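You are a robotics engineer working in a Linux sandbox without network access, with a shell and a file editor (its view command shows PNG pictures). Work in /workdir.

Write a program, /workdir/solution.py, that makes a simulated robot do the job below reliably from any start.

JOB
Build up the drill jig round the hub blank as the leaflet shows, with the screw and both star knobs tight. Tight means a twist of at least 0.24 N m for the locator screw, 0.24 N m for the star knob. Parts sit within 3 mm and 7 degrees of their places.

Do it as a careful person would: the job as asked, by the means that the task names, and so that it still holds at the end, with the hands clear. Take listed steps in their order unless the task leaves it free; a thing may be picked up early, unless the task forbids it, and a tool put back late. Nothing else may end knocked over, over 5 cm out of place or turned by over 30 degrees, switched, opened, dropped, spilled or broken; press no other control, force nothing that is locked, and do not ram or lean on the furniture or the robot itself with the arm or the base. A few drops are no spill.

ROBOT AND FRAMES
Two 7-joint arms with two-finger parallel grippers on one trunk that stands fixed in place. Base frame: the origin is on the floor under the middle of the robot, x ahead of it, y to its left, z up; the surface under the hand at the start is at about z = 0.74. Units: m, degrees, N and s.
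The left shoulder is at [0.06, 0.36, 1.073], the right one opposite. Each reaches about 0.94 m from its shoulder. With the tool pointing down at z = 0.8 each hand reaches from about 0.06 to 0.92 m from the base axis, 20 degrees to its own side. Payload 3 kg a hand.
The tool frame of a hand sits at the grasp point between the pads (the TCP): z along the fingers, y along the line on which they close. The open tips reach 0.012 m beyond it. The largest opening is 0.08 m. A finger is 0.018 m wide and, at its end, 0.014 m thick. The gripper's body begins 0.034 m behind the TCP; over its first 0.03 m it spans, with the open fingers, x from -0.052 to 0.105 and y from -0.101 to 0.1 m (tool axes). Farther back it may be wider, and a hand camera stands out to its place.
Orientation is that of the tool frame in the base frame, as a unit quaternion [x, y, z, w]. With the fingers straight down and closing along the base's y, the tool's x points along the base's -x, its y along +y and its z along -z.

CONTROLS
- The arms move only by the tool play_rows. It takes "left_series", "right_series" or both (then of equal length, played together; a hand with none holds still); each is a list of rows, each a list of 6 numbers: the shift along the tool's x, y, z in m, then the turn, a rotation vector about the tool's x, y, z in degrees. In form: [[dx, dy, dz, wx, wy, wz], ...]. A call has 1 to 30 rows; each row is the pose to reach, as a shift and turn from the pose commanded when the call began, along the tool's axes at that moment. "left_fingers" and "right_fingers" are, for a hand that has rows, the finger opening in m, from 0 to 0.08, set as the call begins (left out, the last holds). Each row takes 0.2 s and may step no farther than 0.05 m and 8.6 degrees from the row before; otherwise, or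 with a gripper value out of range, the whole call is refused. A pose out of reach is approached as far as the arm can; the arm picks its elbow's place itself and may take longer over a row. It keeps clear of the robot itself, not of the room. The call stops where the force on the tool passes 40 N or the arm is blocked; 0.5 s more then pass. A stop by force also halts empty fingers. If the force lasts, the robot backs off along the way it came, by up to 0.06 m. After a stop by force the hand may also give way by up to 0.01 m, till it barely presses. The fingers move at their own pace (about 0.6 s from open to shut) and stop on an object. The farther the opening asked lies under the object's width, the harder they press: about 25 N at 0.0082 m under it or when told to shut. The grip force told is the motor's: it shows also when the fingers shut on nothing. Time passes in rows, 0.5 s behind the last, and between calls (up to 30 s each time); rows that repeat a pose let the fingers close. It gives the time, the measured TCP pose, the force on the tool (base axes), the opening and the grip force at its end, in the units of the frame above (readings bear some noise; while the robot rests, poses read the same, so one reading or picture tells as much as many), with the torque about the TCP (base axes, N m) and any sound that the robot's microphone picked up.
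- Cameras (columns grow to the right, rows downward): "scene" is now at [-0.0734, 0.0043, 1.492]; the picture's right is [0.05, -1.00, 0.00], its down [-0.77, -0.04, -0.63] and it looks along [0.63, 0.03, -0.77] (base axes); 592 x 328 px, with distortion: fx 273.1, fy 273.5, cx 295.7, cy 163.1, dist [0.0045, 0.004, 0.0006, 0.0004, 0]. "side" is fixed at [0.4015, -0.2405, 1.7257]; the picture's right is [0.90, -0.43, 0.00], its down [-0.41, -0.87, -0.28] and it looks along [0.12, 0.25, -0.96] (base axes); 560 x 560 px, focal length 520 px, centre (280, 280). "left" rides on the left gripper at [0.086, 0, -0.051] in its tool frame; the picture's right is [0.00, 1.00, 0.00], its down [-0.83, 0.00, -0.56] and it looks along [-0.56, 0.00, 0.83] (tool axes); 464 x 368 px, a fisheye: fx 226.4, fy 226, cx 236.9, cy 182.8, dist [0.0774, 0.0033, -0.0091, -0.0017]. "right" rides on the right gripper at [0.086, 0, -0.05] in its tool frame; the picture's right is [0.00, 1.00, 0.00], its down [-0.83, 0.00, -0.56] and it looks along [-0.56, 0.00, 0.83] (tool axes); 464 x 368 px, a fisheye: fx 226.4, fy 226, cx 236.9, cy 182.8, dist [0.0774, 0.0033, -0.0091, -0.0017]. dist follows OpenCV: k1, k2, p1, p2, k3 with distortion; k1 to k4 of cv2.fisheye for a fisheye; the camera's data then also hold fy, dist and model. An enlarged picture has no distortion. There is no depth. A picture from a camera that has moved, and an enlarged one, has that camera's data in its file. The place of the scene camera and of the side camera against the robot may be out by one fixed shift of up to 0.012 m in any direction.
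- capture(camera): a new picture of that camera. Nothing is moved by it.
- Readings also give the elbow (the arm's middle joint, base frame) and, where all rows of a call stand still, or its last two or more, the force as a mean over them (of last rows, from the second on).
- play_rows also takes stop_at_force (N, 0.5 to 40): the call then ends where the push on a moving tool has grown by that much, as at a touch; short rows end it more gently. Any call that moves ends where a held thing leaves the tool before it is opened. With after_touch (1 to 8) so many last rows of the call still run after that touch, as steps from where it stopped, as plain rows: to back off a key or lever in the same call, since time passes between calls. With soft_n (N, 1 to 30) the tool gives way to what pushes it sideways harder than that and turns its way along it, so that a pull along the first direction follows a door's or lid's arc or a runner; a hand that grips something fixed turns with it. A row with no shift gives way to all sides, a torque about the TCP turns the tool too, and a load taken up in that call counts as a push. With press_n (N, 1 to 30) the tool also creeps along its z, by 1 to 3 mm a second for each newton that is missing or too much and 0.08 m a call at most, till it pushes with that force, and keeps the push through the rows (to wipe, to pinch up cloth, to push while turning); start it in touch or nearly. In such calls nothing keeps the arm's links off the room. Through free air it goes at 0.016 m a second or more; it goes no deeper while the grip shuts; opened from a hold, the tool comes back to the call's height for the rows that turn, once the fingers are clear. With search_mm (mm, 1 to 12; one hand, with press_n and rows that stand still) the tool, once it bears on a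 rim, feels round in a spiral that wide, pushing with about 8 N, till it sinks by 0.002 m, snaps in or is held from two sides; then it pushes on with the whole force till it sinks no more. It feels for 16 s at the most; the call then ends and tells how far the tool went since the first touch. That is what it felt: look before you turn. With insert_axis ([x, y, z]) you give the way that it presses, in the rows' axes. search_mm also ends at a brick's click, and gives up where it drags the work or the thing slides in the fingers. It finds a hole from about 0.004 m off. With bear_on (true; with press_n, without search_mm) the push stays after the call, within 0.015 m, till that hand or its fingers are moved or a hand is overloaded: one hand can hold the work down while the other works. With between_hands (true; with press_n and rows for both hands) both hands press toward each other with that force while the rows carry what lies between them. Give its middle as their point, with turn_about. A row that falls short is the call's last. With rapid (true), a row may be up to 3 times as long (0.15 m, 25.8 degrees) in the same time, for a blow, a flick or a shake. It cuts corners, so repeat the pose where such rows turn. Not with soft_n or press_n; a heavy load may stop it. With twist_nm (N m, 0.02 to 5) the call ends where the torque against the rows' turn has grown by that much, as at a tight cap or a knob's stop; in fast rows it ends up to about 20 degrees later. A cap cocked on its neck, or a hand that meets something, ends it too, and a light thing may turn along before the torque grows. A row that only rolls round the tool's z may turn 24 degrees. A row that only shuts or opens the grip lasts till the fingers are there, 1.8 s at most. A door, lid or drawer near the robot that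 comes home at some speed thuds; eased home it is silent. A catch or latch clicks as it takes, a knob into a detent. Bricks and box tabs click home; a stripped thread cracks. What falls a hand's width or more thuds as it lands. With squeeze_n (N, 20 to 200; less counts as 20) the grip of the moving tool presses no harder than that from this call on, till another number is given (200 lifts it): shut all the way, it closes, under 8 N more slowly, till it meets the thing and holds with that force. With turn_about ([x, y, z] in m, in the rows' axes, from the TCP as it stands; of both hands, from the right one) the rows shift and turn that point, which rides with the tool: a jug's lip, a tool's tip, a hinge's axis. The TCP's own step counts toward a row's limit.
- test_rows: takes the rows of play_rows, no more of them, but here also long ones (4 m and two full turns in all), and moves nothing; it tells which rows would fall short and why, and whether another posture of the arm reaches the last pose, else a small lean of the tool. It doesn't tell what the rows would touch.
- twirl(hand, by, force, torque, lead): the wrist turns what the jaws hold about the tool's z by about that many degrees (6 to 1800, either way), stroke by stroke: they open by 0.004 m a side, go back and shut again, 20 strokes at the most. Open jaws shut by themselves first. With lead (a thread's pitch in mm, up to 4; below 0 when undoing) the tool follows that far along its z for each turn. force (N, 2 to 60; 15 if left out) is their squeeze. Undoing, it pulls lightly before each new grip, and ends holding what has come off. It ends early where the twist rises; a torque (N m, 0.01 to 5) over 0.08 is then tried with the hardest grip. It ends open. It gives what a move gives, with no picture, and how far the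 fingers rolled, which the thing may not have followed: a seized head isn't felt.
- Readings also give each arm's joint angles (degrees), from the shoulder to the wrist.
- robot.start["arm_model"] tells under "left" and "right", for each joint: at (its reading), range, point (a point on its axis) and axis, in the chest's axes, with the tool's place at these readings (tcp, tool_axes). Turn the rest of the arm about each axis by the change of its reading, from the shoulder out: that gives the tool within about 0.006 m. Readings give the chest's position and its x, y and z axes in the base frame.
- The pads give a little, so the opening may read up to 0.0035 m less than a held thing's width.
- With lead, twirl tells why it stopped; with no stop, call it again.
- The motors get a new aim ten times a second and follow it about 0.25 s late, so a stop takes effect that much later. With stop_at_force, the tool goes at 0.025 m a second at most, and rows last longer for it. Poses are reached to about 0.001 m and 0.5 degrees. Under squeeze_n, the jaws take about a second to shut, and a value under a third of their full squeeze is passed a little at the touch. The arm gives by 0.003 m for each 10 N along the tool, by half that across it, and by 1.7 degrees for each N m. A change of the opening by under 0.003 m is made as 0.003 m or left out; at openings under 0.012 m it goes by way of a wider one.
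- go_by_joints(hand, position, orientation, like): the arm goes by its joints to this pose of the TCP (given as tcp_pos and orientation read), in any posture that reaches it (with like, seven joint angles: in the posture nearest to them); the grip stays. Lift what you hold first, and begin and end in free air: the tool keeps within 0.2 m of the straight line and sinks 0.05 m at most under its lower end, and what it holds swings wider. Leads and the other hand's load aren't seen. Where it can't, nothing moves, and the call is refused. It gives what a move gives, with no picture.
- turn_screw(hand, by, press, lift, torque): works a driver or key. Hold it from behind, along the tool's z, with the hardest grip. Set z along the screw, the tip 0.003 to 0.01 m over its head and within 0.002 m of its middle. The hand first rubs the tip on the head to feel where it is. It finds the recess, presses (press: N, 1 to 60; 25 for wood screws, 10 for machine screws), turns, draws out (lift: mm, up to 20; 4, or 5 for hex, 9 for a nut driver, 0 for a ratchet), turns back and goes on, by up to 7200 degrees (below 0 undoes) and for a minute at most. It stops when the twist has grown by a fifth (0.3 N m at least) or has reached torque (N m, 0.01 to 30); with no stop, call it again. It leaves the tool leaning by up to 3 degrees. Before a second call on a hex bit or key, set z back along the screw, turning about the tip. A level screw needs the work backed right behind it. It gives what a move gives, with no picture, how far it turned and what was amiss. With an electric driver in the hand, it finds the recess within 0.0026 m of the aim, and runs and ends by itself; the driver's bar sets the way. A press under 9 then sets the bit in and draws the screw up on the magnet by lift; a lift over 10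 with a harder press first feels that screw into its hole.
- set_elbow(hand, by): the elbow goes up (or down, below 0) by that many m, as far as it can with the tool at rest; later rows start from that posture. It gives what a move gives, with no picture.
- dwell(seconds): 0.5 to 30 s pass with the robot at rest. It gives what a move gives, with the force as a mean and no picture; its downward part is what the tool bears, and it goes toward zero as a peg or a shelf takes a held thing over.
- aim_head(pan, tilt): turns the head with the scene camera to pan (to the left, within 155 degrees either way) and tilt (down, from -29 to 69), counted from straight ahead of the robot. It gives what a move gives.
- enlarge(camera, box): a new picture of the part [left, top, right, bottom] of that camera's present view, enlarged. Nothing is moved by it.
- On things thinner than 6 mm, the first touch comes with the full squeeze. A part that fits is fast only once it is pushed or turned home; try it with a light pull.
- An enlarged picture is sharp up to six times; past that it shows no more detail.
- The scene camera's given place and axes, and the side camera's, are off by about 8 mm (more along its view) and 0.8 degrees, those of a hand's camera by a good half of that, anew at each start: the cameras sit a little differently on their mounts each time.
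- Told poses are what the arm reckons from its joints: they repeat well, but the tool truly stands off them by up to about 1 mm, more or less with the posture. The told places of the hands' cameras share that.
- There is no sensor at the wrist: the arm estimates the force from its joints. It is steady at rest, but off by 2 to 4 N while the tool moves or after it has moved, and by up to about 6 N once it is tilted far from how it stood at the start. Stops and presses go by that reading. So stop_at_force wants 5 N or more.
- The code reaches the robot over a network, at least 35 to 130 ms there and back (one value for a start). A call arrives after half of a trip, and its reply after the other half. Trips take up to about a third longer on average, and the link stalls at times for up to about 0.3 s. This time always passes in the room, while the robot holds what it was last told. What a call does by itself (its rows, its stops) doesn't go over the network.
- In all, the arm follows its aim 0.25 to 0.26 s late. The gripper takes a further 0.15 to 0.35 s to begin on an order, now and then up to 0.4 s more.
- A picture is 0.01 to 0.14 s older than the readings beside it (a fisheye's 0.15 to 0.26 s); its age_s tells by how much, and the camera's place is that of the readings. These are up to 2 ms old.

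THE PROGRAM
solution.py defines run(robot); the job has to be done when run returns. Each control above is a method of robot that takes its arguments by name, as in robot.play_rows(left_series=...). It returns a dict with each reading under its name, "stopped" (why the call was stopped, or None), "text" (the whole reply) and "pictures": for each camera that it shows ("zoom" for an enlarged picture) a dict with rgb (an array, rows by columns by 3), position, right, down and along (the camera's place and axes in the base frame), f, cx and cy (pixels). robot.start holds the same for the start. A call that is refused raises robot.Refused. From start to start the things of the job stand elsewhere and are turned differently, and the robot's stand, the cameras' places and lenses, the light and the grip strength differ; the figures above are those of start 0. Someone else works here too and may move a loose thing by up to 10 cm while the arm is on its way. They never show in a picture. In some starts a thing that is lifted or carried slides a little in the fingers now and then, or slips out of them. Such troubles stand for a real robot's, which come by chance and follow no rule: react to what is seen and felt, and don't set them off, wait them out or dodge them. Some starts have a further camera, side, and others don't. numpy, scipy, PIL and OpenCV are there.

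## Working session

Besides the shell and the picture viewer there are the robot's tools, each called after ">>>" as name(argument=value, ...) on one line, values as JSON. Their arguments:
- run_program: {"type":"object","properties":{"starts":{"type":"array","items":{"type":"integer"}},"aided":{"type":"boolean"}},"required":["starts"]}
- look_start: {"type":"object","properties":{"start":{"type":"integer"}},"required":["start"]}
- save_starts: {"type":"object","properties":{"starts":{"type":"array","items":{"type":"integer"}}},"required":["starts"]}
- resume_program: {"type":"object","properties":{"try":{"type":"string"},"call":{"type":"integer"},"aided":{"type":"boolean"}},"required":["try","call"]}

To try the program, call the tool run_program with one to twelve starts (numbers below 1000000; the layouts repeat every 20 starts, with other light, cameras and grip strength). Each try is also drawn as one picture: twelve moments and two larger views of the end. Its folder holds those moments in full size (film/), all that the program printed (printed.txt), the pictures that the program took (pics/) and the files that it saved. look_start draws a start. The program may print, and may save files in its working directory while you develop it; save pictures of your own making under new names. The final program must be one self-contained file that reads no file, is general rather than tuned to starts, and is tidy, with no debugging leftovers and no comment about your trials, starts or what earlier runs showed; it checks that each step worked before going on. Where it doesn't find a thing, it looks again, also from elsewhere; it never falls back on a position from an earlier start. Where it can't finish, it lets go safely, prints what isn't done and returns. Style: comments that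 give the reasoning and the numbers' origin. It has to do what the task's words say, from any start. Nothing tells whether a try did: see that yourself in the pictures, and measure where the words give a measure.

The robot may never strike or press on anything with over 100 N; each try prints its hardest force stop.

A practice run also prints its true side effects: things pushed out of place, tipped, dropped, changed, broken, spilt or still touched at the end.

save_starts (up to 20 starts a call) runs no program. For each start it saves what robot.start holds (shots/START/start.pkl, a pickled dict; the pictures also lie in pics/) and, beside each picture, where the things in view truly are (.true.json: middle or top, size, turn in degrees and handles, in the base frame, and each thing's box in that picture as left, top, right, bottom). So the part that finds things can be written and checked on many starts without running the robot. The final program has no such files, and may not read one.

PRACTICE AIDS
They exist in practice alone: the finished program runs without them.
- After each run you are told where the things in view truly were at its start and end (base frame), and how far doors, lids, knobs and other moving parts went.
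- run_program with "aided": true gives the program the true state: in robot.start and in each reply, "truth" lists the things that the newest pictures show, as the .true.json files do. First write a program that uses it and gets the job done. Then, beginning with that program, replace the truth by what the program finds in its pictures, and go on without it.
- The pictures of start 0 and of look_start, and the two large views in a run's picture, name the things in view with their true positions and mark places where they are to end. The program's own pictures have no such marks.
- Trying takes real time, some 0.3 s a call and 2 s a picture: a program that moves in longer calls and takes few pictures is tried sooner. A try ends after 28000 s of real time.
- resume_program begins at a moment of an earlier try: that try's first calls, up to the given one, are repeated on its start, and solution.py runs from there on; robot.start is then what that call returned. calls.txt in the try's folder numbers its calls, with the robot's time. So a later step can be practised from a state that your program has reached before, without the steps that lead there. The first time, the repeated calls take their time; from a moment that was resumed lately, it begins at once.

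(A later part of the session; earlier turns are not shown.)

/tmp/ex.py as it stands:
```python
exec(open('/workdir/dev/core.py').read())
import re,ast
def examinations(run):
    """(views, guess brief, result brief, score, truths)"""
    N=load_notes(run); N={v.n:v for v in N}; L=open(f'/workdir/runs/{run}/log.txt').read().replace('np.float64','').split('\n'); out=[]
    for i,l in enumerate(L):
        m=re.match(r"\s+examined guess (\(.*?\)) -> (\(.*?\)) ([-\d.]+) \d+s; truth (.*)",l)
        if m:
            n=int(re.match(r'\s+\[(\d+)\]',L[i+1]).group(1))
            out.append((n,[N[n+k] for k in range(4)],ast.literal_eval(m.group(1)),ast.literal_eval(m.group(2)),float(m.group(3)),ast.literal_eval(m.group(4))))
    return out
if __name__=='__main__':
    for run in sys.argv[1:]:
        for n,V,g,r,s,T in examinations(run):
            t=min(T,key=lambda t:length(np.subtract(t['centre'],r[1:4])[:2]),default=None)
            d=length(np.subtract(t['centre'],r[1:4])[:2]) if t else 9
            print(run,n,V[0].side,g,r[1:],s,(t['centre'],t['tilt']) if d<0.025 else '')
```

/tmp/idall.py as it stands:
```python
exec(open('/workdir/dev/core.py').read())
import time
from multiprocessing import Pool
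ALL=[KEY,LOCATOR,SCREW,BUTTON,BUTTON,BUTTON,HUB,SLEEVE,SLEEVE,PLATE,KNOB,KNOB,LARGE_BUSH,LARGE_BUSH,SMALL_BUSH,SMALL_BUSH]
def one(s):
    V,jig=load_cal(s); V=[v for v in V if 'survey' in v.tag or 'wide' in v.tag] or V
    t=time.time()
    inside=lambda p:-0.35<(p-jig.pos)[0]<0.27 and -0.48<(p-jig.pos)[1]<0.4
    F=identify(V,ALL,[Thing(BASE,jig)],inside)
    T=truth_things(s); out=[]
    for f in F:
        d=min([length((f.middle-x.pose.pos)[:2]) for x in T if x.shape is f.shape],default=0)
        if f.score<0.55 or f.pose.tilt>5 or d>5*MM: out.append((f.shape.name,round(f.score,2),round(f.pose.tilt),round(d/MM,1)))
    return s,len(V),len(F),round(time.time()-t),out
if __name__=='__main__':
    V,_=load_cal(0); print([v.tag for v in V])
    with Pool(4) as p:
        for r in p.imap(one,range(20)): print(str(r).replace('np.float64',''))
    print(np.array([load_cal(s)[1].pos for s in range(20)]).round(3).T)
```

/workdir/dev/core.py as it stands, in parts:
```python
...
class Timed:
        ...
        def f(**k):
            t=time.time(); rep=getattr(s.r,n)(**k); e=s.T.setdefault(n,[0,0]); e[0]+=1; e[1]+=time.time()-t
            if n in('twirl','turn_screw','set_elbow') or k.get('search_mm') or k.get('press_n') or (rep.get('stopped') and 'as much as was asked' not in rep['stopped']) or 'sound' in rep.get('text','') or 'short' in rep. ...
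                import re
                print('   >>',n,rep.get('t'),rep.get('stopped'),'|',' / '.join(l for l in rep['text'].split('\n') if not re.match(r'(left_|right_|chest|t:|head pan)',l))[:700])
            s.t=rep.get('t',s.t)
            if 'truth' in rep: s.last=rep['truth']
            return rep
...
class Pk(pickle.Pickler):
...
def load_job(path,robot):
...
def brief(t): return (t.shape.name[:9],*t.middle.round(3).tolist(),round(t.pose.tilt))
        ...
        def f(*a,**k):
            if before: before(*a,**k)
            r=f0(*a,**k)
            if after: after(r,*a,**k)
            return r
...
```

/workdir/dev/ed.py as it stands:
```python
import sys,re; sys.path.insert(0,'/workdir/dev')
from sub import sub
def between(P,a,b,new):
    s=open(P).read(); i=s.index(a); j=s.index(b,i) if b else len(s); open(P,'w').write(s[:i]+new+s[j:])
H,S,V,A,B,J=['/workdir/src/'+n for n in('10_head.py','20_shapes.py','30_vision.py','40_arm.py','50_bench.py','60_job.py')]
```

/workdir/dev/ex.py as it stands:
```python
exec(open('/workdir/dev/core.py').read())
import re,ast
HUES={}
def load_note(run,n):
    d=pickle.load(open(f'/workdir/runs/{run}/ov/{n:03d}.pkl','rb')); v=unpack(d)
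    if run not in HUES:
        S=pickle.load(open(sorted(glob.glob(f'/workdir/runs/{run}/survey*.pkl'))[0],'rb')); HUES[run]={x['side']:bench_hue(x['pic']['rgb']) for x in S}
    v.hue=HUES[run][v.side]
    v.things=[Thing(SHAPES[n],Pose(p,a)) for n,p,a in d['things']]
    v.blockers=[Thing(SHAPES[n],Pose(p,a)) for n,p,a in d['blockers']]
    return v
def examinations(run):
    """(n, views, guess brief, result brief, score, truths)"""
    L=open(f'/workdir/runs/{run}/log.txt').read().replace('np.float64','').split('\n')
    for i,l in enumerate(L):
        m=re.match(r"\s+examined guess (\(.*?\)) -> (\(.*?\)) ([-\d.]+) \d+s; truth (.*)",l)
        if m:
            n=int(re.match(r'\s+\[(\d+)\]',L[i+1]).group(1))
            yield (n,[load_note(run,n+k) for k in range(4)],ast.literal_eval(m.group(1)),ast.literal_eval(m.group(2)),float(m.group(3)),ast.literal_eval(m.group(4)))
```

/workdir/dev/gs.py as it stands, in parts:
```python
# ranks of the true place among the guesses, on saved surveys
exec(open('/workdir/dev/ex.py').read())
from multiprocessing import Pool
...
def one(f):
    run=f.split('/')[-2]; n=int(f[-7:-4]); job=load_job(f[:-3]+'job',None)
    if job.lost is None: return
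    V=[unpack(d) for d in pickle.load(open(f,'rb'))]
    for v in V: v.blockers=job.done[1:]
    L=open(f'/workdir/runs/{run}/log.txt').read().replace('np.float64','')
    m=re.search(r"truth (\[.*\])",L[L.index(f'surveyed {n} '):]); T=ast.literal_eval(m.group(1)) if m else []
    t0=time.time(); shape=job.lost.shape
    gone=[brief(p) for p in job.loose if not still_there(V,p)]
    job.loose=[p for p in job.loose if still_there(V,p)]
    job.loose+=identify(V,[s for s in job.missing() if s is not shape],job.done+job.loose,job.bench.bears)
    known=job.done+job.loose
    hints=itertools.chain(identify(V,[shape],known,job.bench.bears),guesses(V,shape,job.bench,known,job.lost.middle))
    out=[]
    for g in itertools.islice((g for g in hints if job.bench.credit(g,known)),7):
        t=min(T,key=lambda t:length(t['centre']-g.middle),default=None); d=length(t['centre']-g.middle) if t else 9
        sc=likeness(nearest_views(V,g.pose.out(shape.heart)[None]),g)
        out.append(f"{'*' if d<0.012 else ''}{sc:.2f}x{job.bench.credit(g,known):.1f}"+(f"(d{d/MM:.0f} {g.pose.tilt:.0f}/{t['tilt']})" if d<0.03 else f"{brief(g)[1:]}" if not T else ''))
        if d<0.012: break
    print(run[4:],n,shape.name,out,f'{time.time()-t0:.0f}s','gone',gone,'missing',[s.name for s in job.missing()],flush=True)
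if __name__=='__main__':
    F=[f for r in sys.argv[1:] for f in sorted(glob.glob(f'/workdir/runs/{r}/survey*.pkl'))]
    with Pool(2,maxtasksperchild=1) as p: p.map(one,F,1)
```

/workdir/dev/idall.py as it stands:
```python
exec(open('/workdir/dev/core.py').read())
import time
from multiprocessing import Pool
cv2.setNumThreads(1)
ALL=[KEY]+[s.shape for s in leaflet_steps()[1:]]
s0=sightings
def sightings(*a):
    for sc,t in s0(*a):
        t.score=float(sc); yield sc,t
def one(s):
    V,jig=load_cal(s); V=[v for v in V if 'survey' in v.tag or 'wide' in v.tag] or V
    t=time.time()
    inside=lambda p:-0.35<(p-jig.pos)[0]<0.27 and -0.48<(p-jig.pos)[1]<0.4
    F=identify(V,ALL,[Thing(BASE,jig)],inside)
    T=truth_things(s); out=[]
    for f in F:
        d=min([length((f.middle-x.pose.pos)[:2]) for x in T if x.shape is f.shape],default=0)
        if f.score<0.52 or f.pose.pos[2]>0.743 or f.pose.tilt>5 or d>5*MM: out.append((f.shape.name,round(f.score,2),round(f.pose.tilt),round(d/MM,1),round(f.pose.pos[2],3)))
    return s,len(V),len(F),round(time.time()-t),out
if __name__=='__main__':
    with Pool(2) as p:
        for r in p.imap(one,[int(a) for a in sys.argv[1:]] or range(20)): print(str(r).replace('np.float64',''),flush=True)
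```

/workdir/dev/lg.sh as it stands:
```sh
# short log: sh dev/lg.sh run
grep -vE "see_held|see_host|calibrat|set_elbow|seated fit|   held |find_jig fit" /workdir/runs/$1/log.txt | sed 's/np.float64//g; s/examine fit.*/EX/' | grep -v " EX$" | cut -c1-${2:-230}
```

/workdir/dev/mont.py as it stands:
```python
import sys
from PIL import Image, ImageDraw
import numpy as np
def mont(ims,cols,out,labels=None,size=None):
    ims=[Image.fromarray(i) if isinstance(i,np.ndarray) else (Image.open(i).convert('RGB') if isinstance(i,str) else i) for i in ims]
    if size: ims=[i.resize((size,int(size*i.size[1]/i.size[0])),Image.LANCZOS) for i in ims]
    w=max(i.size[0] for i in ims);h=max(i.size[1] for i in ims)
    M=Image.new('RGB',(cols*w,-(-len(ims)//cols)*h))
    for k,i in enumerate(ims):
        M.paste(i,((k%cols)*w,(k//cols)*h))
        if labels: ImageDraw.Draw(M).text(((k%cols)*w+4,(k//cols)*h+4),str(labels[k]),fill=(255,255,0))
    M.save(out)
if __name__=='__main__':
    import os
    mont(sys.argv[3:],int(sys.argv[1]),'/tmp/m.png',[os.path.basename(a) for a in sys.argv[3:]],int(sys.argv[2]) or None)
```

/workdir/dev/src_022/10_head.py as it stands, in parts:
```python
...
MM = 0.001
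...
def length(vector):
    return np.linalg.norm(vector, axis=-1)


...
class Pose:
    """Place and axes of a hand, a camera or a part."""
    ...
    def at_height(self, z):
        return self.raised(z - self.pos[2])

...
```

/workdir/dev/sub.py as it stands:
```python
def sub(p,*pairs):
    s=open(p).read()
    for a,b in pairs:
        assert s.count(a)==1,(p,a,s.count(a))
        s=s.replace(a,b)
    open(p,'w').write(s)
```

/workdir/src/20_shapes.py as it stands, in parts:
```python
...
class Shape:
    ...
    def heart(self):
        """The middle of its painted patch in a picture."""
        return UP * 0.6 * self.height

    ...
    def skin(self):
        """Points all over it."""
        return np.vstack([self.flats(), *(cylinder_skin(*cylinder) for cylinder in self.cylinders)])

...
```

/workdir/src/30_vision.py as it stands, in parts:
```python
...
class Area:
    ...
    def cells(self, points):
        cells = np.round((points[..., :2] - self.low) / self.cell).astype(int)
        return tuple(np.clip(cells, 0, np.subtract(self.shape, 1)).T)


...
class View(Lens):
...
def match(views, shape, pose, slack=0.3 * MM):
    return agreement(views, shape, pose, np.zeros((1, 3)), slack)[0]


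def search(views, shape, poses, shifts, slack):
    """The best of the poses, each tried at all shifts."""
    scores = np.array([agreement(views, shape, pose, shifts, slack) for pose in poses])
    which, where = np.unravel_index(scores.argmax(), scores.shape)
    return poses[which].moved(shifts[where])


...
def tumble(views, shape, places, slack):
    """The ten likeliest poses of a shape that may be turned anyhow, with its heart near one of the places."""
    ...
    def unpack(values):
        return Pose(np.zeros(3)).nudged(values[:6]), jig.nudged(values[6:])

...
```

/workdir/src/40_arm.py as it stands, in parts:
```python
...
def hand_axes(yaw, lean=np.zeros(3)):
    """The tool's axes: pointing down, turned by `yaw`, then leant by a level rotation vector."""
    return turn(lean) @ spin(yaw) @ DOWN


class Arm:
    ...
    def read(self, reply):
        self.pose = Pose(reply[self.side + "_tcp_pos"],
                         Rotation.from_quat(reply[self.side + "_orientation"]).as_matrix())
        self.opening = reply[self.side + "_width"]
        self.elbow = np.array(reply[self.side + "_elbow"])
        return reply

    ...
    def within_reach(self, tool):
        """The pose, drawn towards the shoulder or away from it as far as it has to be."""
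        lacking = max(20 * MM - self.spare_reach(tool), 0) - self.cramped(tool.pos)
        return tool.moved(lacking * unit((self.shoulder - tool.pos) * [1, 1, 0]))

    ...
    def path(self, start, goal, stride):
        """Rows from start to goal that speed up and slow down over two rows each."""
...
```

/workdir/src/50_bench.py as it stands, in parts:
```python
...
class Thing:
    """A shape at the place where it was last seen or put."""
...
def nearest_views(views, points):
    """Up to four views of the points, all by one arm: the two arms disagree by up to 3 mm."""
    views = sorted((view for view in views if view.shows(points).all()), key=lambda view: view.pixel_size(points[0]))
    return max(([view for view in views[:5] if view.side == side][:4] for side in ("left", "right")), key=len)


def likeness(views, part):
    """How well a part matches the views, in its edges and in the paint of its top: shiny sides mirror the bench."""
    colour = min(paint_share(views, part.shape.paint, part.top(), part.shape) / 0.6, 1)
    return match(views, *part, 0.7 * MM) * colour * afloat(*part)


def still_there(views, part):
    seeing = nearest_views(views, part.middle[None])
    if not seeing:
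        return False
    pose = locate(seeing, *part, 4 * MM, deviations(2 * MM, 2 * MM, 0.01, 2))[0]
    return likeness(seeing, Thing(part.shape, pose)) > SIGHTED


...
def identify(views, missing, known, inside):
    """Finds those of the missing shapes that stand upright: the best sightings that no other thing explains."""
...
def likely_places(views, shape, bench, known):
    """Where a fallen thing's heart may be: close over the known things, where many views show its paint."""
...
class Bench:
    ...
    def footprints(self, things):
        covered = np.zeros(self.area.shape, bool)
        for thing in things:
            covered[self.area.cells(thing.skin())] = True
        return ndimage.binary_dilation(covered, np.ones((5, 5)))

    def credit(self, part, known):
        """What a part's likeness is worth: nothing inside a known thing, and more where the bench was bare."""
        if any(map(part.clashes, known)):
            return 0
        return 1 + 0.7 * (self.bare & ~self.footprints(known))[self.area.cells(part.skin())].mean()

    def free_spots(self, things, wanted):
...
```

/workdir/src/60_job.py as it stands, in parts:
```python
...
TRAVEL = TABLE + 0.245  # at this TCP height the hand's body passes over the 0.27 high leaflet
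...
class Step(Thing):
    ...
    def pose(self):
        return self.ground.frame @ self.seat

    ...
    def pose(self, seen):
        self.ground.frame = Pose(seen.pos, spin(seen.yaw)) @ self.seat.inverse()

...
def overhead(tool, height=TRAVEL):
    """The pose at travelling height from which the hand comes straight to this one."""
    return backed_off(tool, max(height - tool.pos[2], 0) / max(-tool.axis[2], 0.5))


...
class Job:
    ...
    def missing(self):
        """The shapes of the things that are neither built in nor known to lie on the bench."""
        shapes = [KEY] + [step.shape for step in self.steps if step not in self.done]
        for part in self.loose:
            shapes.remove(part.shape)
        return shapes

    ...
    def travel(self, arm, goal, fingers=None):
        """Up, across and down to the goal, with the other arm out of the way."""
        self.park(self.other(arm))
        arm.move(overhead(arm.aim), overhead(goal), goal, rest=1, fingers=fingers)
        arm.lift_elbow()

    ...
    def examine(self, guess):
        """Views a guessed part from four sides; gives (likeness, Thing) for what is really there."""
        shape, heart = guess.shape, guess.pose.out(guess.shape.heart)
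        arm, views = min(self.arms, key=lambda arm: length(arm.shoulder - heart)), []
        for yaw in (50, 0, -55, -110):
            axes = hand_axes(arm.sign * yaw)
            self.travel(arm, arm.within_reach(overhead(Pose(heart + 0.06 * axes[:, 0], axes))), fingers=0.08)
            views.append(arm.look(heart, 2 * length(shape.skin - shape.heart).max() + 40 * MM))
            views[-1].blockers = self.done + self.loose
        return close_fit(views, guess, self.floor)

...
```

View /tmp/m.png

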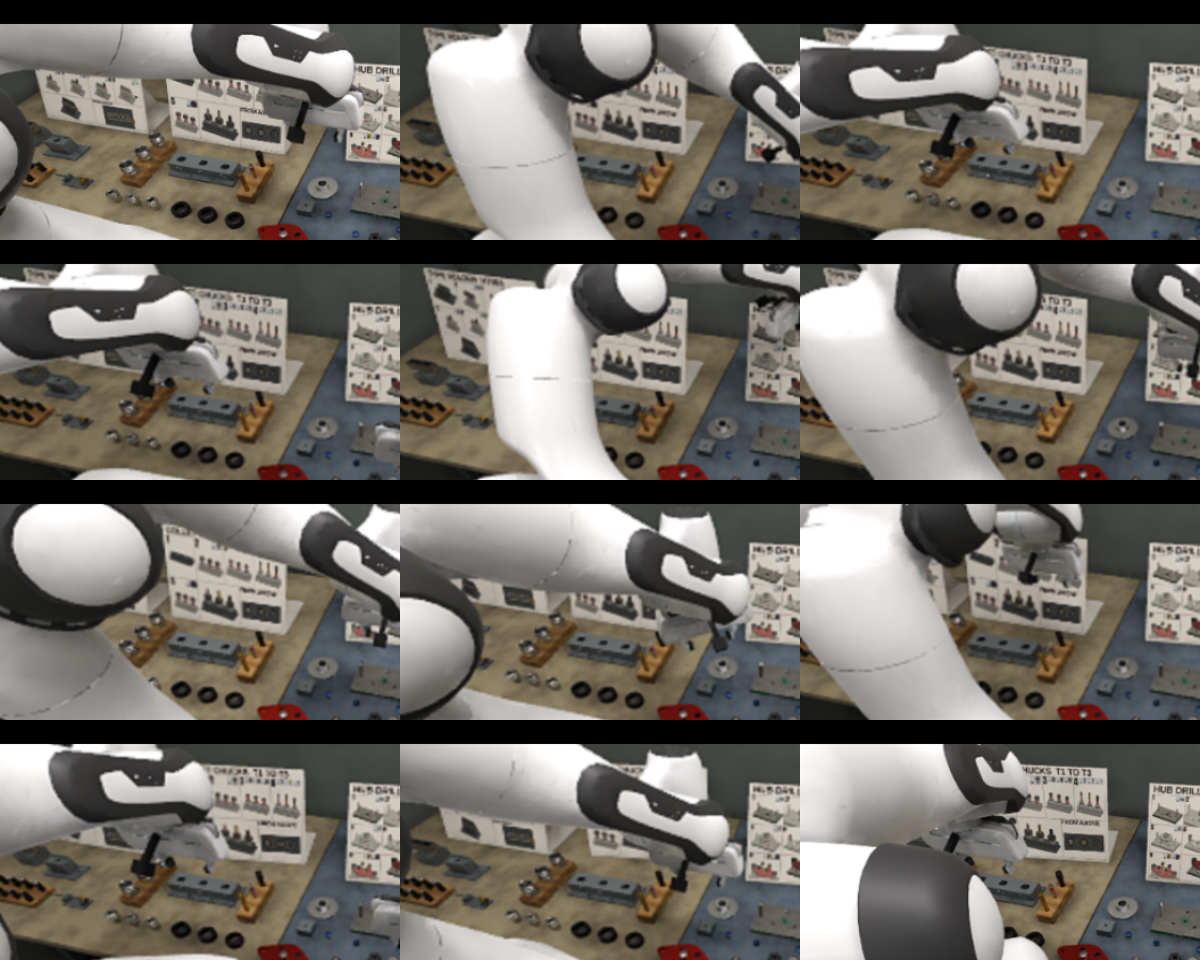

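```bash
cd /workdir; cat > /tmp/e.py <<'E'
exec(open('/workdir/dev/ed.py').read())
sub(J,("""        arm, views = min(self.arms, key=lambda arm: length(arm.shoulder - heart)), []
        for yaw in (50, 0, -55, -110):
            axes = hand_axes(arm.sign * yaw)
            self.travel(arm, arm.within_reach(overhead(Pose(heart + 0.06 * axes[:, 0], axes))), fingers=0.08)
""","""        arm, views = min(self.arms, key=lambda arm: length(arm.shoulder - heart)), []
        at_back = heart[0] > self.base.pose.pos[0] + 0.12  # there the fingers too have to pass over the leaflets
        for yaw in (50, 0, -55, -110):
            axes = hand_axes(arm.sign * yaw)
            lookout = Pose(heart + 0.06 * axes[:, 0], axes).at_height(TRAVEL + 50 * MM * at_back)
            self.travel(arm, arm.within_reach(lookout), fingers=0.08)
"""))
sub(B,("[self.area.cells(part.skin())].mean()\n","[self.area.cells(part.skin())].mean() ** 3\n"))
E
python3 /tmp/e.py; python3 dev/lint.py
cat > dev/gd.py <<'E'
# dumps all candidate guesses with raw likeness and open share, on saved surveys
exec(open('/workdir/dev/ex.py').read())
from multiprocessing import Pool
import time,os
cv2.setNumThreads(1)
def one(f):
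  try:
    run=f.split('/')[-2]; n=int(f[-7:-4]); job=load_job(f[:-3]+'job',None)
    if job.lost is None: return
    V=[unpack(d) for d in pickle.load(open(f,'rb'))]
    for v in V: v.blockers=job.done[1:]
    L=open(f'/workdir/runs/{run}/log.txt').read().replace('np.float64','')
    m=re.search(r"truth (\[.*\])",L[L.index(f'surveyed {n} '):]); T=ast.literal_eval(m.group(1)) if m else []
    shape=job.lost.shape; bench=job.bench; hint=job.lost.middle
    job.loose=[p for p in job.loose if still_there(V,p)]
    job.loose+=identify(V,[s for s in job.missing() if s is not shape],job.done+job.loose,job.bench.bears)
    known=job.done+job.loose
    up=[brief(t) for t in identify(V,[shape],known,bench.bears)]
    places=likely_places(V,shape,bench,known); C=[]; op=bench.bare&~bench.footprints(known)
    while len(places):
        nearest = places[length((places - hint)[:, :2]).argmin()]
        near = length((places - nearest)[:, :2]) < 30 * MM + shape.radius
        clump, places = places[near][::max(int(shape.radius / (12 * MM)), 1)], places[~near]
        seeing = nearest_views(V, clump.mean(0, keepdims=True))
        if len(seeing) > 1:
            parts=[Thing(shape, pose) for pose in tumble(seeing, shape, clump, max(shape.radius / 16, 2 * MM))]
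            C.append([(likeness(seeing,p),op[bench.area.cells(p.skin())].mean(),any(map(p.clashes,known)),p.middle,p.pose.tilt,match(seeing,*p,0.7*MM)) for p in parts])
    pickle.dump((run,n,shape.name,T,up,hint,C),open(f'/tmp/gd/{run}_{n}.pkl','wb'))
  except Exception as e: print(f,repr(e),flush=True)
if __name__=='__main__':
    os.makedirs('/tmp/gd',exist_ok=True)
    F=[f for r in sys.argv[1:] for f in sorted(glob.glob(f'/workdir/runs/{r}/survey*.pkl')) if os.path.exists(f[:-3]+'job')]
    with Pool(2,maxtasksperchild=1) as p: p.map(one,F,1)
E
ls -d runs/02[01]*; sh dev/mk.sh; cp -r src dev/src_025
(export OMP_NUM_THREADS=1; nohup sh -c "python3 dev/gd.py 024_start810 024_start815 024_start805 024_start817 $(cd runs; ls -d 021* 020* | tr '\n' ' '); python3 dev/idall.py" > /tmp/gd.log 2>&1 &)
```

```text
unused local flanks low
unused local flanks high
unused local rectangle half
unused local rectangle height
unused local cylinder_skin centre
unused local curves eye
unused local curves radius
unused local pinch_yaws up
unused local curves eye
unused local slopes smooth
unused local search views
unused local search shape
unused local search slack
unused local paint_share paint
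unused local paint_share own
undefined top self
undefined top skin
unused local genexpr side
unused local identify views
unused local identify small
unused local close_fit around
unused local __init__ strip
unused local grasps place
unused local best_pose points
unused local set_down bottom
unknown attrs ['Refused', '_replace', 'play_rows', 'set_elbow', 'setter', 'start', 'turn_screw', 'twirl', 'x']
never used []
long lines [] lines 1929
runs/020_start501
runs/020_start508
runs/020_start513
runs/020_start519
runs/021_start602
runs/021_start607
runs/021_start611
runs/021_start614
```

>>> run_program(starts=[901,902,905,907])

```text
start 901: the program ran to its end; ended at 1316 s after 552 calls; force stops 0; side effects: none; picture: runs/025_start901/film.png
truly, at the start (base frame, m): jig base middle [0.685, 0.01, 0.783], turned -90.0 degrees; centre locator middle [0.466, -0.069, 0.753], turned -70.0 degrees; rest button middle [0.583, 0.068, 0.749], turned -161.0 degrees; rest button middle [0.785, -0.253, 0.749], turned 95.0 degrees; rest button middle [0.582, -0.01, 0.749], turned 16.0 degrees; hub blank middle [0.736, 0.211, 0.754], turned -68.0 degrees; bush plate middle [0.498, 0.146, 0.759], turned 88.0 degrees; spacer sleeve middle [0.802, -0.069, 0.761], turned 119.0 degrees; spacer sleeve middle [0.802, 0.068, 0.761], turned -102.0 degrees; large drill bush middle [0.803, 0.006, 0.751], turned 116.0 degrees; large drill bush middle [0.477, -0.121, 0.751], turned 9.0 degrees; small drill bush middle [0.639, -0.265, 0.751], turned -33.0 degrees; small drill bush middle [0.866, -0.243, 0.751], turned -143.0 degrees; locator screw middle [0.527, -0.052, 0.761], turned -98.0 degrees; star knob middle [0.518, -0.01, 0.751], turned 2.0 degrees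; star knob middle [0.529, -0.286, 0.751], turned -175.0 degrees
truly, at the end (base frame, m): jig base middle [0.684, 0.01, 0.783], turned -90.0 degrees; centre locator middle [0.684, 0.01, 0.77], turned -86.0 degrees; rest button middle [0.72, 0.01, 0.76], turned -101.0 degrees; rest button middle [0.666, -0.021, 0.76], turned 105.0 degrees; rest button middle [0.666, 0.041, 0.76], turned -5.0 degrees; hub blank middle [0.684, 0.011, 0.784], turned -77.0 degrees; bush plate middle [0.683, 0.011, 0.82], turned 90.0 degrees; spacer sleeve middle [0.684, -0.062, 0.781], turned 169.0 degrees; spacer sleeve middle [0.684, 0.082, 0.781], turned -143.0 degrees; large drill bush middle [0.659, 0.035, 0.814], turned 46.0 degrees; large drill bush middle [0.708, -0.014, 0.814], turned 33.0 degrees; small drill bush middle [0.708, 0.036, 0.814], turned -3.0 degrees; small drill bush middle [0.658, -0.014, 0.814], turned -114.0 degrees; locator screw middle [0.684, 0.01, 0.77], turned -93.0 degrees; star knob middle [0.683, 0.082, 0.825], turned -15.0 degrees; star knob middle [0.684, -0.062, 0.825], turned 93.0 degrees
Setback: the hub blank is not where it was.
The jig is built.

start 902: the program ran to its end; ended at 1248 s after 528 calls; force stops 0; side effects: none; picture: runs/025_start902/film.png
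truly, at the start (base frame, m): jig base middle [0.685, -0.04, 0.783], turned -90.0 degrees; centre locator middle [0.778, -0.115, 0.753], turned 133.0 degrees; rest button middle [0.513, -0.328, 0.749], turned -9.0 degrees; rest button middle [0.481, -0.162, 0.749], turned 0.0 degrees; rest button middle [0.789, -0.023, 0.749], turned 56.0 degrees; hub blank middle [0.747, 0.127, 0.754], turned -103.0 degrees; bush plate middle [0.5, 0.105, 0.759], turned -90.0 degrees; spacer sleeve middle [0.413, 0.075, 0.761], turned -107.0 degrees; spacer sleeve middle [0.418, 0.003, 0.761], turned -116.0 degrees; large drill bush middle [0.805, -0.184, 0.751], turned -143.0 degrees; large drill bush middle [0.806, -0.272, 0.751], turned 47.0 degrees; small drill bush middle [0.59, -0.124, 0.751], turned 147.0 degrees; small drill bush middle [0.623, -0.31, 0.751], turned 95.0 degrees; locator screw middle [0.579, -0.056, 0.761], turned 36.0 degrees; star knob middle [0.526, -0.108, 0.751], turned 169.0 degrees; star knob middle [0.518, -0.036, 0.751], turned 85.0 degrees
truly, at the end (base frame, m): jig base middle [0.684, -0.04, 0.783], turned -90.0 degrees; centre locator middle [0.683, -0.04, 0.77], turned 174.0 degrees; rest button middle [0.719, -0.04, 0.76], turned -69.0 degrees; rest button middle [0.666, -0.071, 0.76], turned -52.0 degrees; rest button middle [0.666, -0.009, 0.76], turned -34.0 degrees; hub blank middle [0.684, -0.039, 0.784], turned -123.0 degrees; bush plate middle [0.683, -0.04, 0.82], turned -90.0 degrees; spacer sleeve middle [0.684, -0.112, 0.781], turned -137.0 degrees; spacer sleeve middle [0.684, 0.032, 0.781], turned -96.0 degrees; large drill bush middle [0.708, -0.064, 0.814], turned -43.0 degrees; large drill bush middle [0.658, -0.016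, 0.814], turned 148.0 degrees; small drill bush middle [0.658, -0.065, 0.814], turned -175.0 degrees; small drill bush middle [0.708, -0.015, 0.814], turned 125.0 degrees; locator screw middle [0.684, -0.04, 0.77], turned 23.0 degrees; star knob middle [0.684, -0.112, 0.825], turned 97.0 degrees; star knob middle [0.683, 0.032, 0.825], turned 41.0 degrees
Setback: the centre locator is not where it was.
The jig is built.

start 905: the program ran to its end; ended at 1365 s after 540 calls; force stops 0; side effects: none; picture: runs/025_start905/film.png
truly, at the start (base frame, m): jig base middle [0.635, 0.01, 0.783], turned -90.0 degrees; centre locator middle [0.526, -0.067, 0.753], turned 151.0 degrees; rest button middle [0.512, 0.065, 0.749], turned 92.0 degrees; rest button middle [0.468, -0.071, 0.749], turned 163.0 degrees; rest button middle [0.757, -0.236, 0.749], turned 163.0 degrees; hub blank middle [0.66, 0.223, 0.754], turned -22.0 degrees; bush plate middle [0.446, 0.21, 0.759], turned -91.0 degrees; spacer sleeve middle [0.473, -0.289, 0.761], turned -171.0 degrees; spacer sleeve middle [0.606, -0.25, 0.761], turned 146.0 degrees; large drill bush middle [0.689, -0.257, 0.751], turned -74.0 degrees; large drill bush middle [0.403, 0.028, 0.751], turned -165.0 degrees; small drill bush middle [0.446, -0.124, 0.751], turned -90.0 degrees; small drill bush middle [0.571, 0.145, 0.751], turned -109.0 degrees; locator screw middle [0.728, -0.015, 0.761], turned -129.0 degrees; star knob middle [0.464, -0.021, 0.751], turned -24.0 degrees; star knob middle [0.385, -0.104, 0.751], turned -138.0 degrees
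truly, at the end (base frame, m): jig base middle [0.635, 0.01, 0.783], turned -90.0 degrees; centre locator middle [0.634, 0.01, 0.77], turned -160.0 degrees; rest button middle [0.617, 0.042, 0.76], turned 102.0 degrees; rest button middle [0.67, 0.01, 0.76], turned -106.0 degrees; rest button middle [0.617, -0.021, 0.76], turned 129.0 degrees; hub blank middle [0.634, 0.01, 0.784], turned -43.0 degrees; bush plate middle [0.635, 0.01, 0.82], turned -90.0 degrees; spacer sleeve middle [0.635, -0.062, 0.781], turned -153.0 degrees; spacer sleeve middle [0.635, 0.082, 0.781], turned 165.0 degrees; large drill bush middle [0.659, -0.015, 0.814], turned -14.0 degrees; large drill bush middle [0.61, 0.035, 0.814], turned -145.0 degrees; small drill bush middle [0.61, -0.015, 0.814], turned -89.0 degrees; small drill bush middle [0.659, 0.035, 0.814], turned -140.0 degrees; locator screw middle [0.635, 0.01, 0.77], turned -143.0 degrees; star knob middle [0.634, -0.062, 0.825], turned 38.0 degrees; star knob middle [0.635, 0.082, 0.825], turned 166.0 degrees
Setback: the star knob does not get tight.
The jig is built.

start 907: the program ran to its end; ended at 1232 s after 469 calls; force stops 0; side effects: none; picture: runs/025_start907/film.png
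truly, at the start (base frame, m): jig base middle [0.535, 0.01, 0.783], turned -90.0 degrees; centre locator middle [0.632, 0.065, 0.753], turned 57.0 degrees; rest button middle [0.641, 0.149, 0.749], turned 81.0 degrees; rest button middle [0.352, 0.032, 0.749], turned -118.0 degrees; rest button middle [0.633, -0.013, 0.749], turned -26.0 degrees; hub blank middle [0.558, 0.182, 0.754], turned -78.0 degrees; bush plate middle [0.322, 0.244, 0.759], turned -122.0 degrees; spacer sleeve middle [0.397, -0.175, 0.761], turned 162.0 degrees; spacer sleeve middle [0.293, 0.089, 0.761], turned -42.0 degrees; large drill bush middle [0.579, -0.287, 0.751], turned 71.0 degrees; large drill bush middle [0.442, -0.053, 0.751], turned 60.0 degrees; small drill bush middle [0.474, -0.252, 0.751], turned 68.0 degrees; small drill bush middle [0.303, -0.054, 0.751], turned -160.0 degrees; locator screw middle [0.565, 0.267, 0.761], turned 43.0 degrees; star knob middle [0.648, -0.071, 0.751], turned -140.0 degrees; star knob middle [0.391, -0.27, 0.751], turned -13.0 degrees
truly, at the end (base frame, m): jig base middle [0.534, 0.01, 0.783], turned -90.0 degrees; centre locator middle [0.535, 0.01, 0.77], turned 27.0 degrees; rest button middle [0.517, 0.042, 0.76], turned 71.0 degrees; rest button middle [0.571, 0.01, 0.76], turned 142.0 degrees; rest button middle [0.516, -0.021, 0.76], turned -126.0 degrees; hub blank middle [0.535, 0.01, 0.784], turned -98.0 degrees; bush plate middle [0.534, 0.01, 0.82], turned 90.0 degrees; spacer sleeve middle [0.534, -0.062, 0.781], turned -118.0 degrees; spacer sleeve middle [0.535, 0.082, 0.781], turned -62.0 degrees; large drill bush middle [0.51, 0.034, 0.814], turned 130.0 degrees; large drill bush middle [0.559, -0.016, 0.814],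 turned 140.0 degrees; small drill bush middle [0.559, 0.034, 0.814], turned 89.0 degrees; small drill bush middle [0.51, -0.015, 0.814], turned -161.0 degrees; locator screw middle [0.534, 0.01, 0.77], turned -5.0 degrees; star knob middle [0.535, 0.082, 0.825], turned -64.0 degrees; star knob middle [0.534, -0.062, 0.825], turned -74.0 degrees
Setback: the key has not tightened the screw: the bit has found no recess.
The jig is built.
```

```bash
cd /workdir; sh dev/lg.sh 025_start905 420 | grep -n "" | sed -n '/== fit star knob/,/== fit large/p' | head -90; cat /tmp/gd.log; ls /tmp/gd | wc -l
```

```text
93:== fit star knob call 291 t 590.7 [ 14.  36.  20.  99. -16.  47.  41.] [ -9. -42. -16. 159. -12.  63. -15.]
94:   take left ('star knob', 0.463, -0.022, 0.753, 0) hand [ -0.   0.   0. -85.] tool [ 0.  0. 23.] holdtilt 180 width 31.0 handicap 0.0
95:   [163] close_in fit 0.75 [([0.4639, -0.0205, 0.7417], (-24.3))]
96:   [164] close_in fit 0.68 [([0.4641, -0.0201, 0.7417], (-24.3))]
97:   [165] close_in fit 0.66 [([0.4642, -0.0206, 0.7409], (-24.3))]
98:   seized [-0.2875  0.     23.1242] 179.8 0.0306
99:   down [-0.5053  1.2383 -0.9633] [-1.1  0.8 -4.8]
100:   >> twirl 635.9 the grip shut on nothing | fingers rolled: 180.0 / strokes: 2 / stopped: the grip shut on nothing
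101:   >> twirl 639.2 the jaws are shut, and hold nothing | fingers rolled: 0.0 / strokes: 0 / stopped: the jaws are shut, and hold nothing
102:   >> twirl 642.1 the jaws are shut, and hold nothing | fingers rolled: 0.0 / strokes: 0 / stopped: the jaws are shut, and hold nothing
103:   >> twirl 645.0 the jaws are shut, and hold nothing | fingers rolled: 0.0 / strokes: 0 / stopped: the jaws are shut, and hold nothing
104:   >> twirl 647.9 the jaws are shut, and hold nothing | fingers rolled: 0.0 / strokes: 0 / stopped: the jaws are shut, and hold nothing
105:   >> twirl 650.7 the jaws are shut, and hold nothing | fingers rolled: 0.0 / strokes: 0 / stopped: the jaws are shut, and hold nothing
106:Setback: the star knob does not get tight.
107:   surveyed 174 lost ('star knob', 0.636, 0.081, 0.825, 0) real 1162
108:   identified 0 of 1 []
109:   examined guess ('star knob', 0.636, 0.081, 0.825, 0) -> ('star knob', 0.626, 0.075, 0.815, 93) 0.01 14s; truth []
110:   examined guess ('star knob', 0.657, 0.316, 0.75, 178) -> ('star knob', 0.656, 0.316, 0.751, 180) 0.65 13s; truth []
111:   identified 0 of 0 []
112:   take right ('star knob', 0.384, -0.104, 0.752, 0) hand [ -0.   0.   0. 102.] tool [ 0.  0. 23.] holdtilt 180 width 31.0 handicap 0.0
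113:   [182] close_in fit 0.70 [([0.3842, -0.1042, 0.7407], (-18.1))]
114:   [183] close_in fit 0.65 [([0.3842, -0.1042, 0.7407], (-18.0))]
115:   [184] close_in fit 0.64 [([0.3842, -0.1043, 0.7412], (-18.1))]
116:   seized [ 0.1979  0.     22.9661] 179.8 0.0306
117:   down [-0.4005  0.4896 -0.4317] [1.2 0.2 2.5]
118:   >> twirl 866.6 None | fingers rolled: 1060.0 / strokes: 7
119:   >> twirl 929.6 None | fingers rolled: 900.0 / strokes: 6
120:   >> twirl 964.5 the twist at the wrist rose to the torque asked for | fingers rolled: 209.0 / strokes: 4 / stopped: the twist at the wrist rose to the torque asked for
121:   turned to [-0.7005  0.6896  0.5683]
122:   seated True [-0.4  0.4  0.7]
123:== fit star knob call 391 t 967.2 [-40. -42.  14. 159.  10.  62. -35.] [ 21.  46.  22.  82. -19.  56. -58.]
124:   take left ('star knob', 0.656, 0.316, 0.751, 180) hand [-0. -0.  0. 86.] tool [ 0. -0. -6.] holdtilt 0 width 20.0 handicap 1.4
125:   [196] close_in fit 0.76 [([0.6556, 0.3157, 0.7634], (-16.6))]
126:   [197] close_in fit 0.72 [([0.6555, 0.3155, 0.7629], (-16.6))]
127:   [198] close_in fit 0.62 [([0.6556, 0.3154, 0.7634], (-16.5))]
128:   seized [-0.0236  0.      5.994 ] 0.1 0.0187
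129:   hand over star knob
130:   take right ('star knob', 0.45, -0.017, 0.985, 90) hand [90. -0.  0. 72.] tool [ 0.  0. 23.] holdtilt 180 width 31.0 handicap 0.0
131:   [199] close_in fit 0.72 [([0.4493, -0.0074, 0.9853], (179.9))]
132:   [200] close_in fit 0.69 [([0.4492, -0.0082, 0.9848], (-179.6))]
133:   [201] close_in fit 0.71 [([0.4492, -0.0079, 0.985], (-179.6))]
134:   seized [-0.5231  0.     23.3857] 179.8 0.0306
135:   handed over [array([ -58.,   34.,   77.,  145.,   91.,   54., -159.]), array([  32.,    8.,  -13.,  145.,  108.,   82., -137.])]
136:   down [-0.4827 -0.8526  0.4029] [ 1.5 -0.8  2.6]
137:   >> twirl 1098.9 None | fingers rolled: 1080.0 / strokes: 7
138:   >> twirl 1162.3 None | fingers rolled: 890.0 / strokes: 6
139:   >> twirl 1197.1 the twist at the wrist rose to the torque asked for | fingers rolled: 208.0 / strokes: 4 / stopped: the twist at the wrist rose to the torque asked for
140:   turned to [-0.5827 -0.4526  0.2029]
141:   seated True [-0.4  0.2  1.2]
142:== fit large drill bush call 432 t 1199.8 [-164.   52.  141.  157.  -32.   70.    2.] [  8.  32.  21. 105. -15.  45. -62.]
49
```

```bash
cd /workdir; sed -n '/== tighten/,/== fit rest/p' runs/025_start907/log.txt | sed 's/np.float64//g' | cut -c1-520 | head -80
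```

```text
== tighten locator screw call 116 t 307.8 [  -6.   36.   43.  117.  -37.   41. -139.] [-15. -42. -10. 159.  -8.  62. -19.]
   >> set_elbow 316.9 None | left hand out of reach, approached as far as the arm can: row 1
   take right ('hex key', 0.312, -0.196, 0.798, 0) hand [ 0. -0.  0. 78.] tool [  0.    0.  100.5] holdtilt 180 width 16.0 handicap 0.0
   [48] close_in fit 0.64 [([0.312, -0.1932, 0.7419], (77.7))]
   [49] close_in fit 0.37 [([0.3118, -0.1939, 0.7419], (77.9))]
   [50] close_in fit 0.43 [([0.3123, -0.1914, 0.7392], (77.5))]
   seized [  0.1509   0.     100.618 ] 179.7 0.0157
   [51] see_held fit 0.73 [([0.5354, 0.0099, 0.8342], (80.3))]
   [52] see_held fit 0.65 [([0.5355, 0.0107, 0.8294], (79.5))]
   [53] see_held fit 0.64 [([0.5355, 0.0107, 0.8294], (79.5))]
   [54] see_held fit 0.77 [([0.5349, 0.0073, 0.8342], (80.3))]
   held [  3.3007  -0.0492 100.3914] 178.4 0.0157
   [55] see_host fit 0.73 [([0.5356, 0.0094, 0.758], (0.0))]
   [56] see_held fit 0.84 [([0.5349, 0.0093, 0.8185], (80.1))]
   [57] see_held fit 0.84 [([0.5348, 0.0091, 0.8188], (80.1))]
   [58] see_held fit 0.84 [([0.5348, 0.0091, 0.8188], (80.2))]
   [59] see_held fit 0.77 [([0.5348, 0.0089, 0.8185], (80.1))]
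   held [ 3.4417  0.3728 99.9539] 178.2 0.0157
   [60] see_host fit 0.76 [([0.5353, 0.0095, 0.7581], (0.0))]
   >> turn_screw 402.7 the bit has found no recess | turned: 0.0 / stopped: the bit has found no recess
Setback: the key has not tightened the screw: the bit has found no recess.
   [61] see_held fit 0.86 [([0.5355, 0.0098, 0.8368], (80.3))]
   [62] see_held fit 0.86 [([0.5355, 0.0098, 0.8368], (80.3))]
   [63] see_held fit 0.86 [([0.5355, 0.0098, 0.8368], (80.3))]
   [64] see_held fit 0.77 [([0.5357, 0.0093, 0.8368], (80.3))]
   held [ 3.6891  0.4388 99.9216] 178.2 0.0157
   [65] see_host fit 0.72 [([0.5354, 0.0089, 0.7593], (0.0))]
   [66] see_held fit 0.85 [([0.5354, 0.0095, 0.8195], (79.8))]
   [67] see_held fit 0.85 [([0.5354, 0.0095, 0.8195], (79.8))]
   [68] see_held fit 0.85 [([0.5354, 0.0095, 0.8195], (79.8))]
   [69] see_held fit 0.77 [([0.5356, 0.009, 0.8195], (79.8))]
   held [ 3.5619  0.5636 99.8449] 178.3 0.0157
   [70] see_host fit 0.76 [([0.5353, 0.0096, 0.7583], (0.0))]
   >> turn_screw 436.3 the twist has grown | turned: 48.0 / stopped: the twist has grown
   >> play_rows 438.1 stopped in row 6 (right hand): the torque grew by the amount asked; the commanded pose is now the measured one | right joints allow a turn about the tool's z of: [140.0, -260.0] / stopped in row 6 (right hand): the torque grew by the amount asked; the commanded pose is now the measured one
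== return_key call 155 t 440.7 [-46. -42.  19. 158.  14.  64. -38.] [ 32.  21.   5. 120.   0.  34.  14.]
   [71] see_held fit 0.84 [([0.3116, -0.194, 0.8037], (77.8))]
   [72] see_held fit 0.79 [([0.3117, -0.1931, 0.8021], (77.5))]
   [73] see_held fit 0.79 [([0.3117, -0.1931, 0.8021], (77.5))]
   [74] see_held fit 0.78 [([0.3115, -0.1944, 0.8037], (77.8))]
   held [ 5.2205  0.8049 99.6254] 177.4 0.0157
   [75] see_host fit 0.75 [([0.3121, -0.1949, 0.7414], (78.2))]
   [76] see_held fit 0.83 [([0.3126, -0.1943, 0.7883], (78.3))]
   [77] see_held fit 0.83 [([0.3126, -0.1944, 0.7885], (78.3))]
   [78] see_held fit 0.83 [([0.3126, -0.1944, 0.7885], (78.3))]
   [79] see_held fit 0.76 [([0.3126, -0.1943, 0.7883], (78.3))]
   held [ 4.7298  0.7465 99.3452] 177.7 0.0157
   [80] see_host fit 0.67 [([0.312, -0.1949, 0.7415], (78.2))]
   down [ 0.3156  0.5079 -1.0555] [1.  0.5 2.4]
== fit rest button call 168 t 460.5 [-46. -42.  19. 158.  14.  64. -38.] [ 16. -22.  23. 174.  23.  26. -61.]
```

```bash
cd /workdir; sed -n '/== fit star knob call 291/,/surveyed/p' runs/025_start905/log.txt | sed 's/np.float64//g' | cut -c1-200; sed -n '291,325p' runs/025_start905/calls.txt; ls runs/025_start905/ov | grep -E "^1(6[5-9]|7[0-3]).*jpg"; grep -h "   down" runs/02[25]*/log.txt | wc -l; for r in runs/02[25]*; do awk '/== fit star knob/{f=1} /== fit large/{f=0} f&&/   down/{print FILENAME,$0}' $r/log.txt; done
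```

```text
== fit star knob call 291 t 590.7 [ 14.  36.  20.  99. -16.  47.  41.] [ -9. -42. -16. 159. -12.  63. -15.]
   take left ('star knob', 0.463, -0.022, 0.753, 0) hand [ -0.   0.   0. -85.] tool [ 0.  0. 23.] holdtilt 180 width 31.0 handicap 0.0
   [163] close_in fit 0.75 [([0.4639, -0.0205, 0.7417], (-24.3))]
   [164] close_in fit 0.68 [([0.4641, -0.0201, 0.7417], (-24.3))]
   [165] close_in fit 0.66 [([0.4642, -0.0206, 0.7409], (-24.3))]
   seized [-0.2875  0.     23.1242] 179.8 0.0306
   [166] see_held fit 0.66 [([0.635, 0.0808, 0.8579], (-10.4))]
   [167] see_held fit 0.66 [([0.635, 0.0809, 0.8579], (-10.4))]
   [168] see_held fit 0.66 [([0.635, 0.0809, 0.8579], (-10.4))]
   held [-0.2893  0.2    22.9368] 179.8 0.0306
   [169] see_host fit 0.89 [([0.6348, 0.009, 0.8017], (-0.5))]
   [170] see_held fit 0.65 [([0.635, 0.0807, 0.8401], (-10.4))]
   [171] see_held fit 0.65 [([0.635, 0.0807, 0.8401], (-10.4))]
   [172] see_held fit 0.66 [([0.635, 0.0807, 0.8401], (-10.5))]
   held [-0.1168 -0.0798 22.9023] 179.8 0.0306
   [173] see_host fit 0.80 [([0.6347, 0.0092, 0.8019], (-0.8))]
   down [-0.5053  1.2383 -0.9633] [-1.1  0.8 -4.8]
   >> twirl 635.9 the grip shut on nothing | fingers rolled: 180.0 / strokes: 2 / stopped: the grip shut on nothing
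   >> twirl 639.2 the jaws are shut, and hold nothing | fingers rolled: 0.0 / strokes: 0 / stopped: the jaws are shut, and hold nothing
   >> twirl 642.1 the jaws are shut, and hold nothing | fingers rolled: 0.0 / strokes: 0 / stopped: the jaws are shut, and hold nothing
   >> twirl 645.0 the jaws are shut, and hold nothing | fingers rolled: 0.0 / strokes: 0 / stopped: the jaws are shut, and hold nothing
   >> twirl 647.9 the jaws are shut, and hold nothing | fingers rolled: 0.0 / strokes: 0 / stopped: the jaws are shut, and hold nothing
   >> twirl 650.7 the jaws are shut, and hold nothing | fingers rolled: 0.0 / strokes: 0 / stopped: the jaws are shut, and hold nothing
Setback: the star knob does not get tight.
   surveyed 174 lost ('star knob', 0.636, 0.081, 0.825, 0) real 1162
291 590.8 s enlarge
292 596.6 s play_rows
293 596.7 s enlarge
294 599.6 s play_rows
295 599.7 s enlarge
296 601.7 s play_rows
297 601.8 s enlarge
298 603.6 s play_rows
299 604.8 s play_rows
300 608.7 s play_rows
301 608.8 s enlarge
302 609.0 s enlarge
303 610.1 s play_rows
304 610.2 s enlarge
305 610.4 s enlarge
306 612.5 s play_rows
307 613.5 s play_rows
308 615.4 s play_rows
309 635.9 s twirl
310 637.1 s play_rows
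311 639.2 s twirl
312 640.0 s play_rows
313 642.1 s twirl
314 642.9 s play_rows
315 645.0 s twirl
316 645.8 s play_rows
317 647.9 s twirl
318 648.6 s play_rows
319 650.7 s twirl
320 651.5 s play_rows
321 653.3 s play_rows
322 654.9 s play_rows
323 657.9 s play_rows
324 658.0 s enlarge
325 660.0 s play_rows
165_close_in.jpg
166_see_held.jpg
167_see_held.jpg
168_see_held.jpg
169_see_host.jpg
170_see_held.jpg
171_see_held.jpg
172_see_held.jpg
173_see_host.jpg
129
runs/022_start700/log.txt    down [-0.4741  0.1383 -0.2732] [-1.9  0.8 -2.6]
runs/022_start700/log.txt    down [-0.2311 -0.1476 -0.4627] [ 0.5 -0.3 -1.7]
runs/022_start703/log.txt    down [-0.3817  0.4658 -0.0926] [ 0.6 -0.3  0.3]
runs/022_start703/log.txt    down [-0.22    0.1703 -0.5983] [-2.7  1.4  3. ]
runs/022_start706/log.txt    down [-13.3926   0.5405   0.0532] [ 6.8 10.   0.4]
runs/022_start706/log.txt    down [-0.6414 -1.0176  0.1247] [1.7 1.8 0. ]
runs/022_start709/log.txt    down [-0.0299  0.4017 -0.8403] [ 0.6  0.  -0.3]
runs/022_start709/log.txt    down [-0.2234 -0.441   0.1223] [ 0.4  0.  -0.6]
runs/025_start901/log.txt    down [-0.0695  0.1611 -0.7809] [-2.9 -2.   4.4]
runs/025_start901/log.txt    down [ 0.0809 -0.8275 -0.3608] [-1.  -1.5  1.3]
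runs/025_start902/log.txt    down [-0.1762  0.6533 -0.4616] [ 0.5  0.9 -1.1]
runs/025_start902/log.txt    down [ 0.1113 -1.0258  0.2732] [ 0.  -2.3 -1.2]
runs/025_start905/log.txt    down [-0.5053  1.2383 -0.9633] [-1.1  0.8 -4.8]
runs/025_start905/log.txt    down [-0.4005  0.4896 -0.4317] [1.2 0.2 2.5]
runs/025_start905/log.txt    down [-0.4827 -0.8526  0.4029] [ 1.5 -0.8  2.6]
runs/025_start907/log.txt    down [-0.0432  0.9531 -1.0161] [ 0.7  0.6 -1.2]
runs/025_start907/log.txt    down [-0.3648 -0.0297 -0.1338] [0.7 1.2 0.5]
```

```bash
cd /workdir; python3 dev/mont.py 3 420 $(ls runs/025_start905/ov/{166,168,169,170,172,173}*.jpg)
```

```text
(no output)
```

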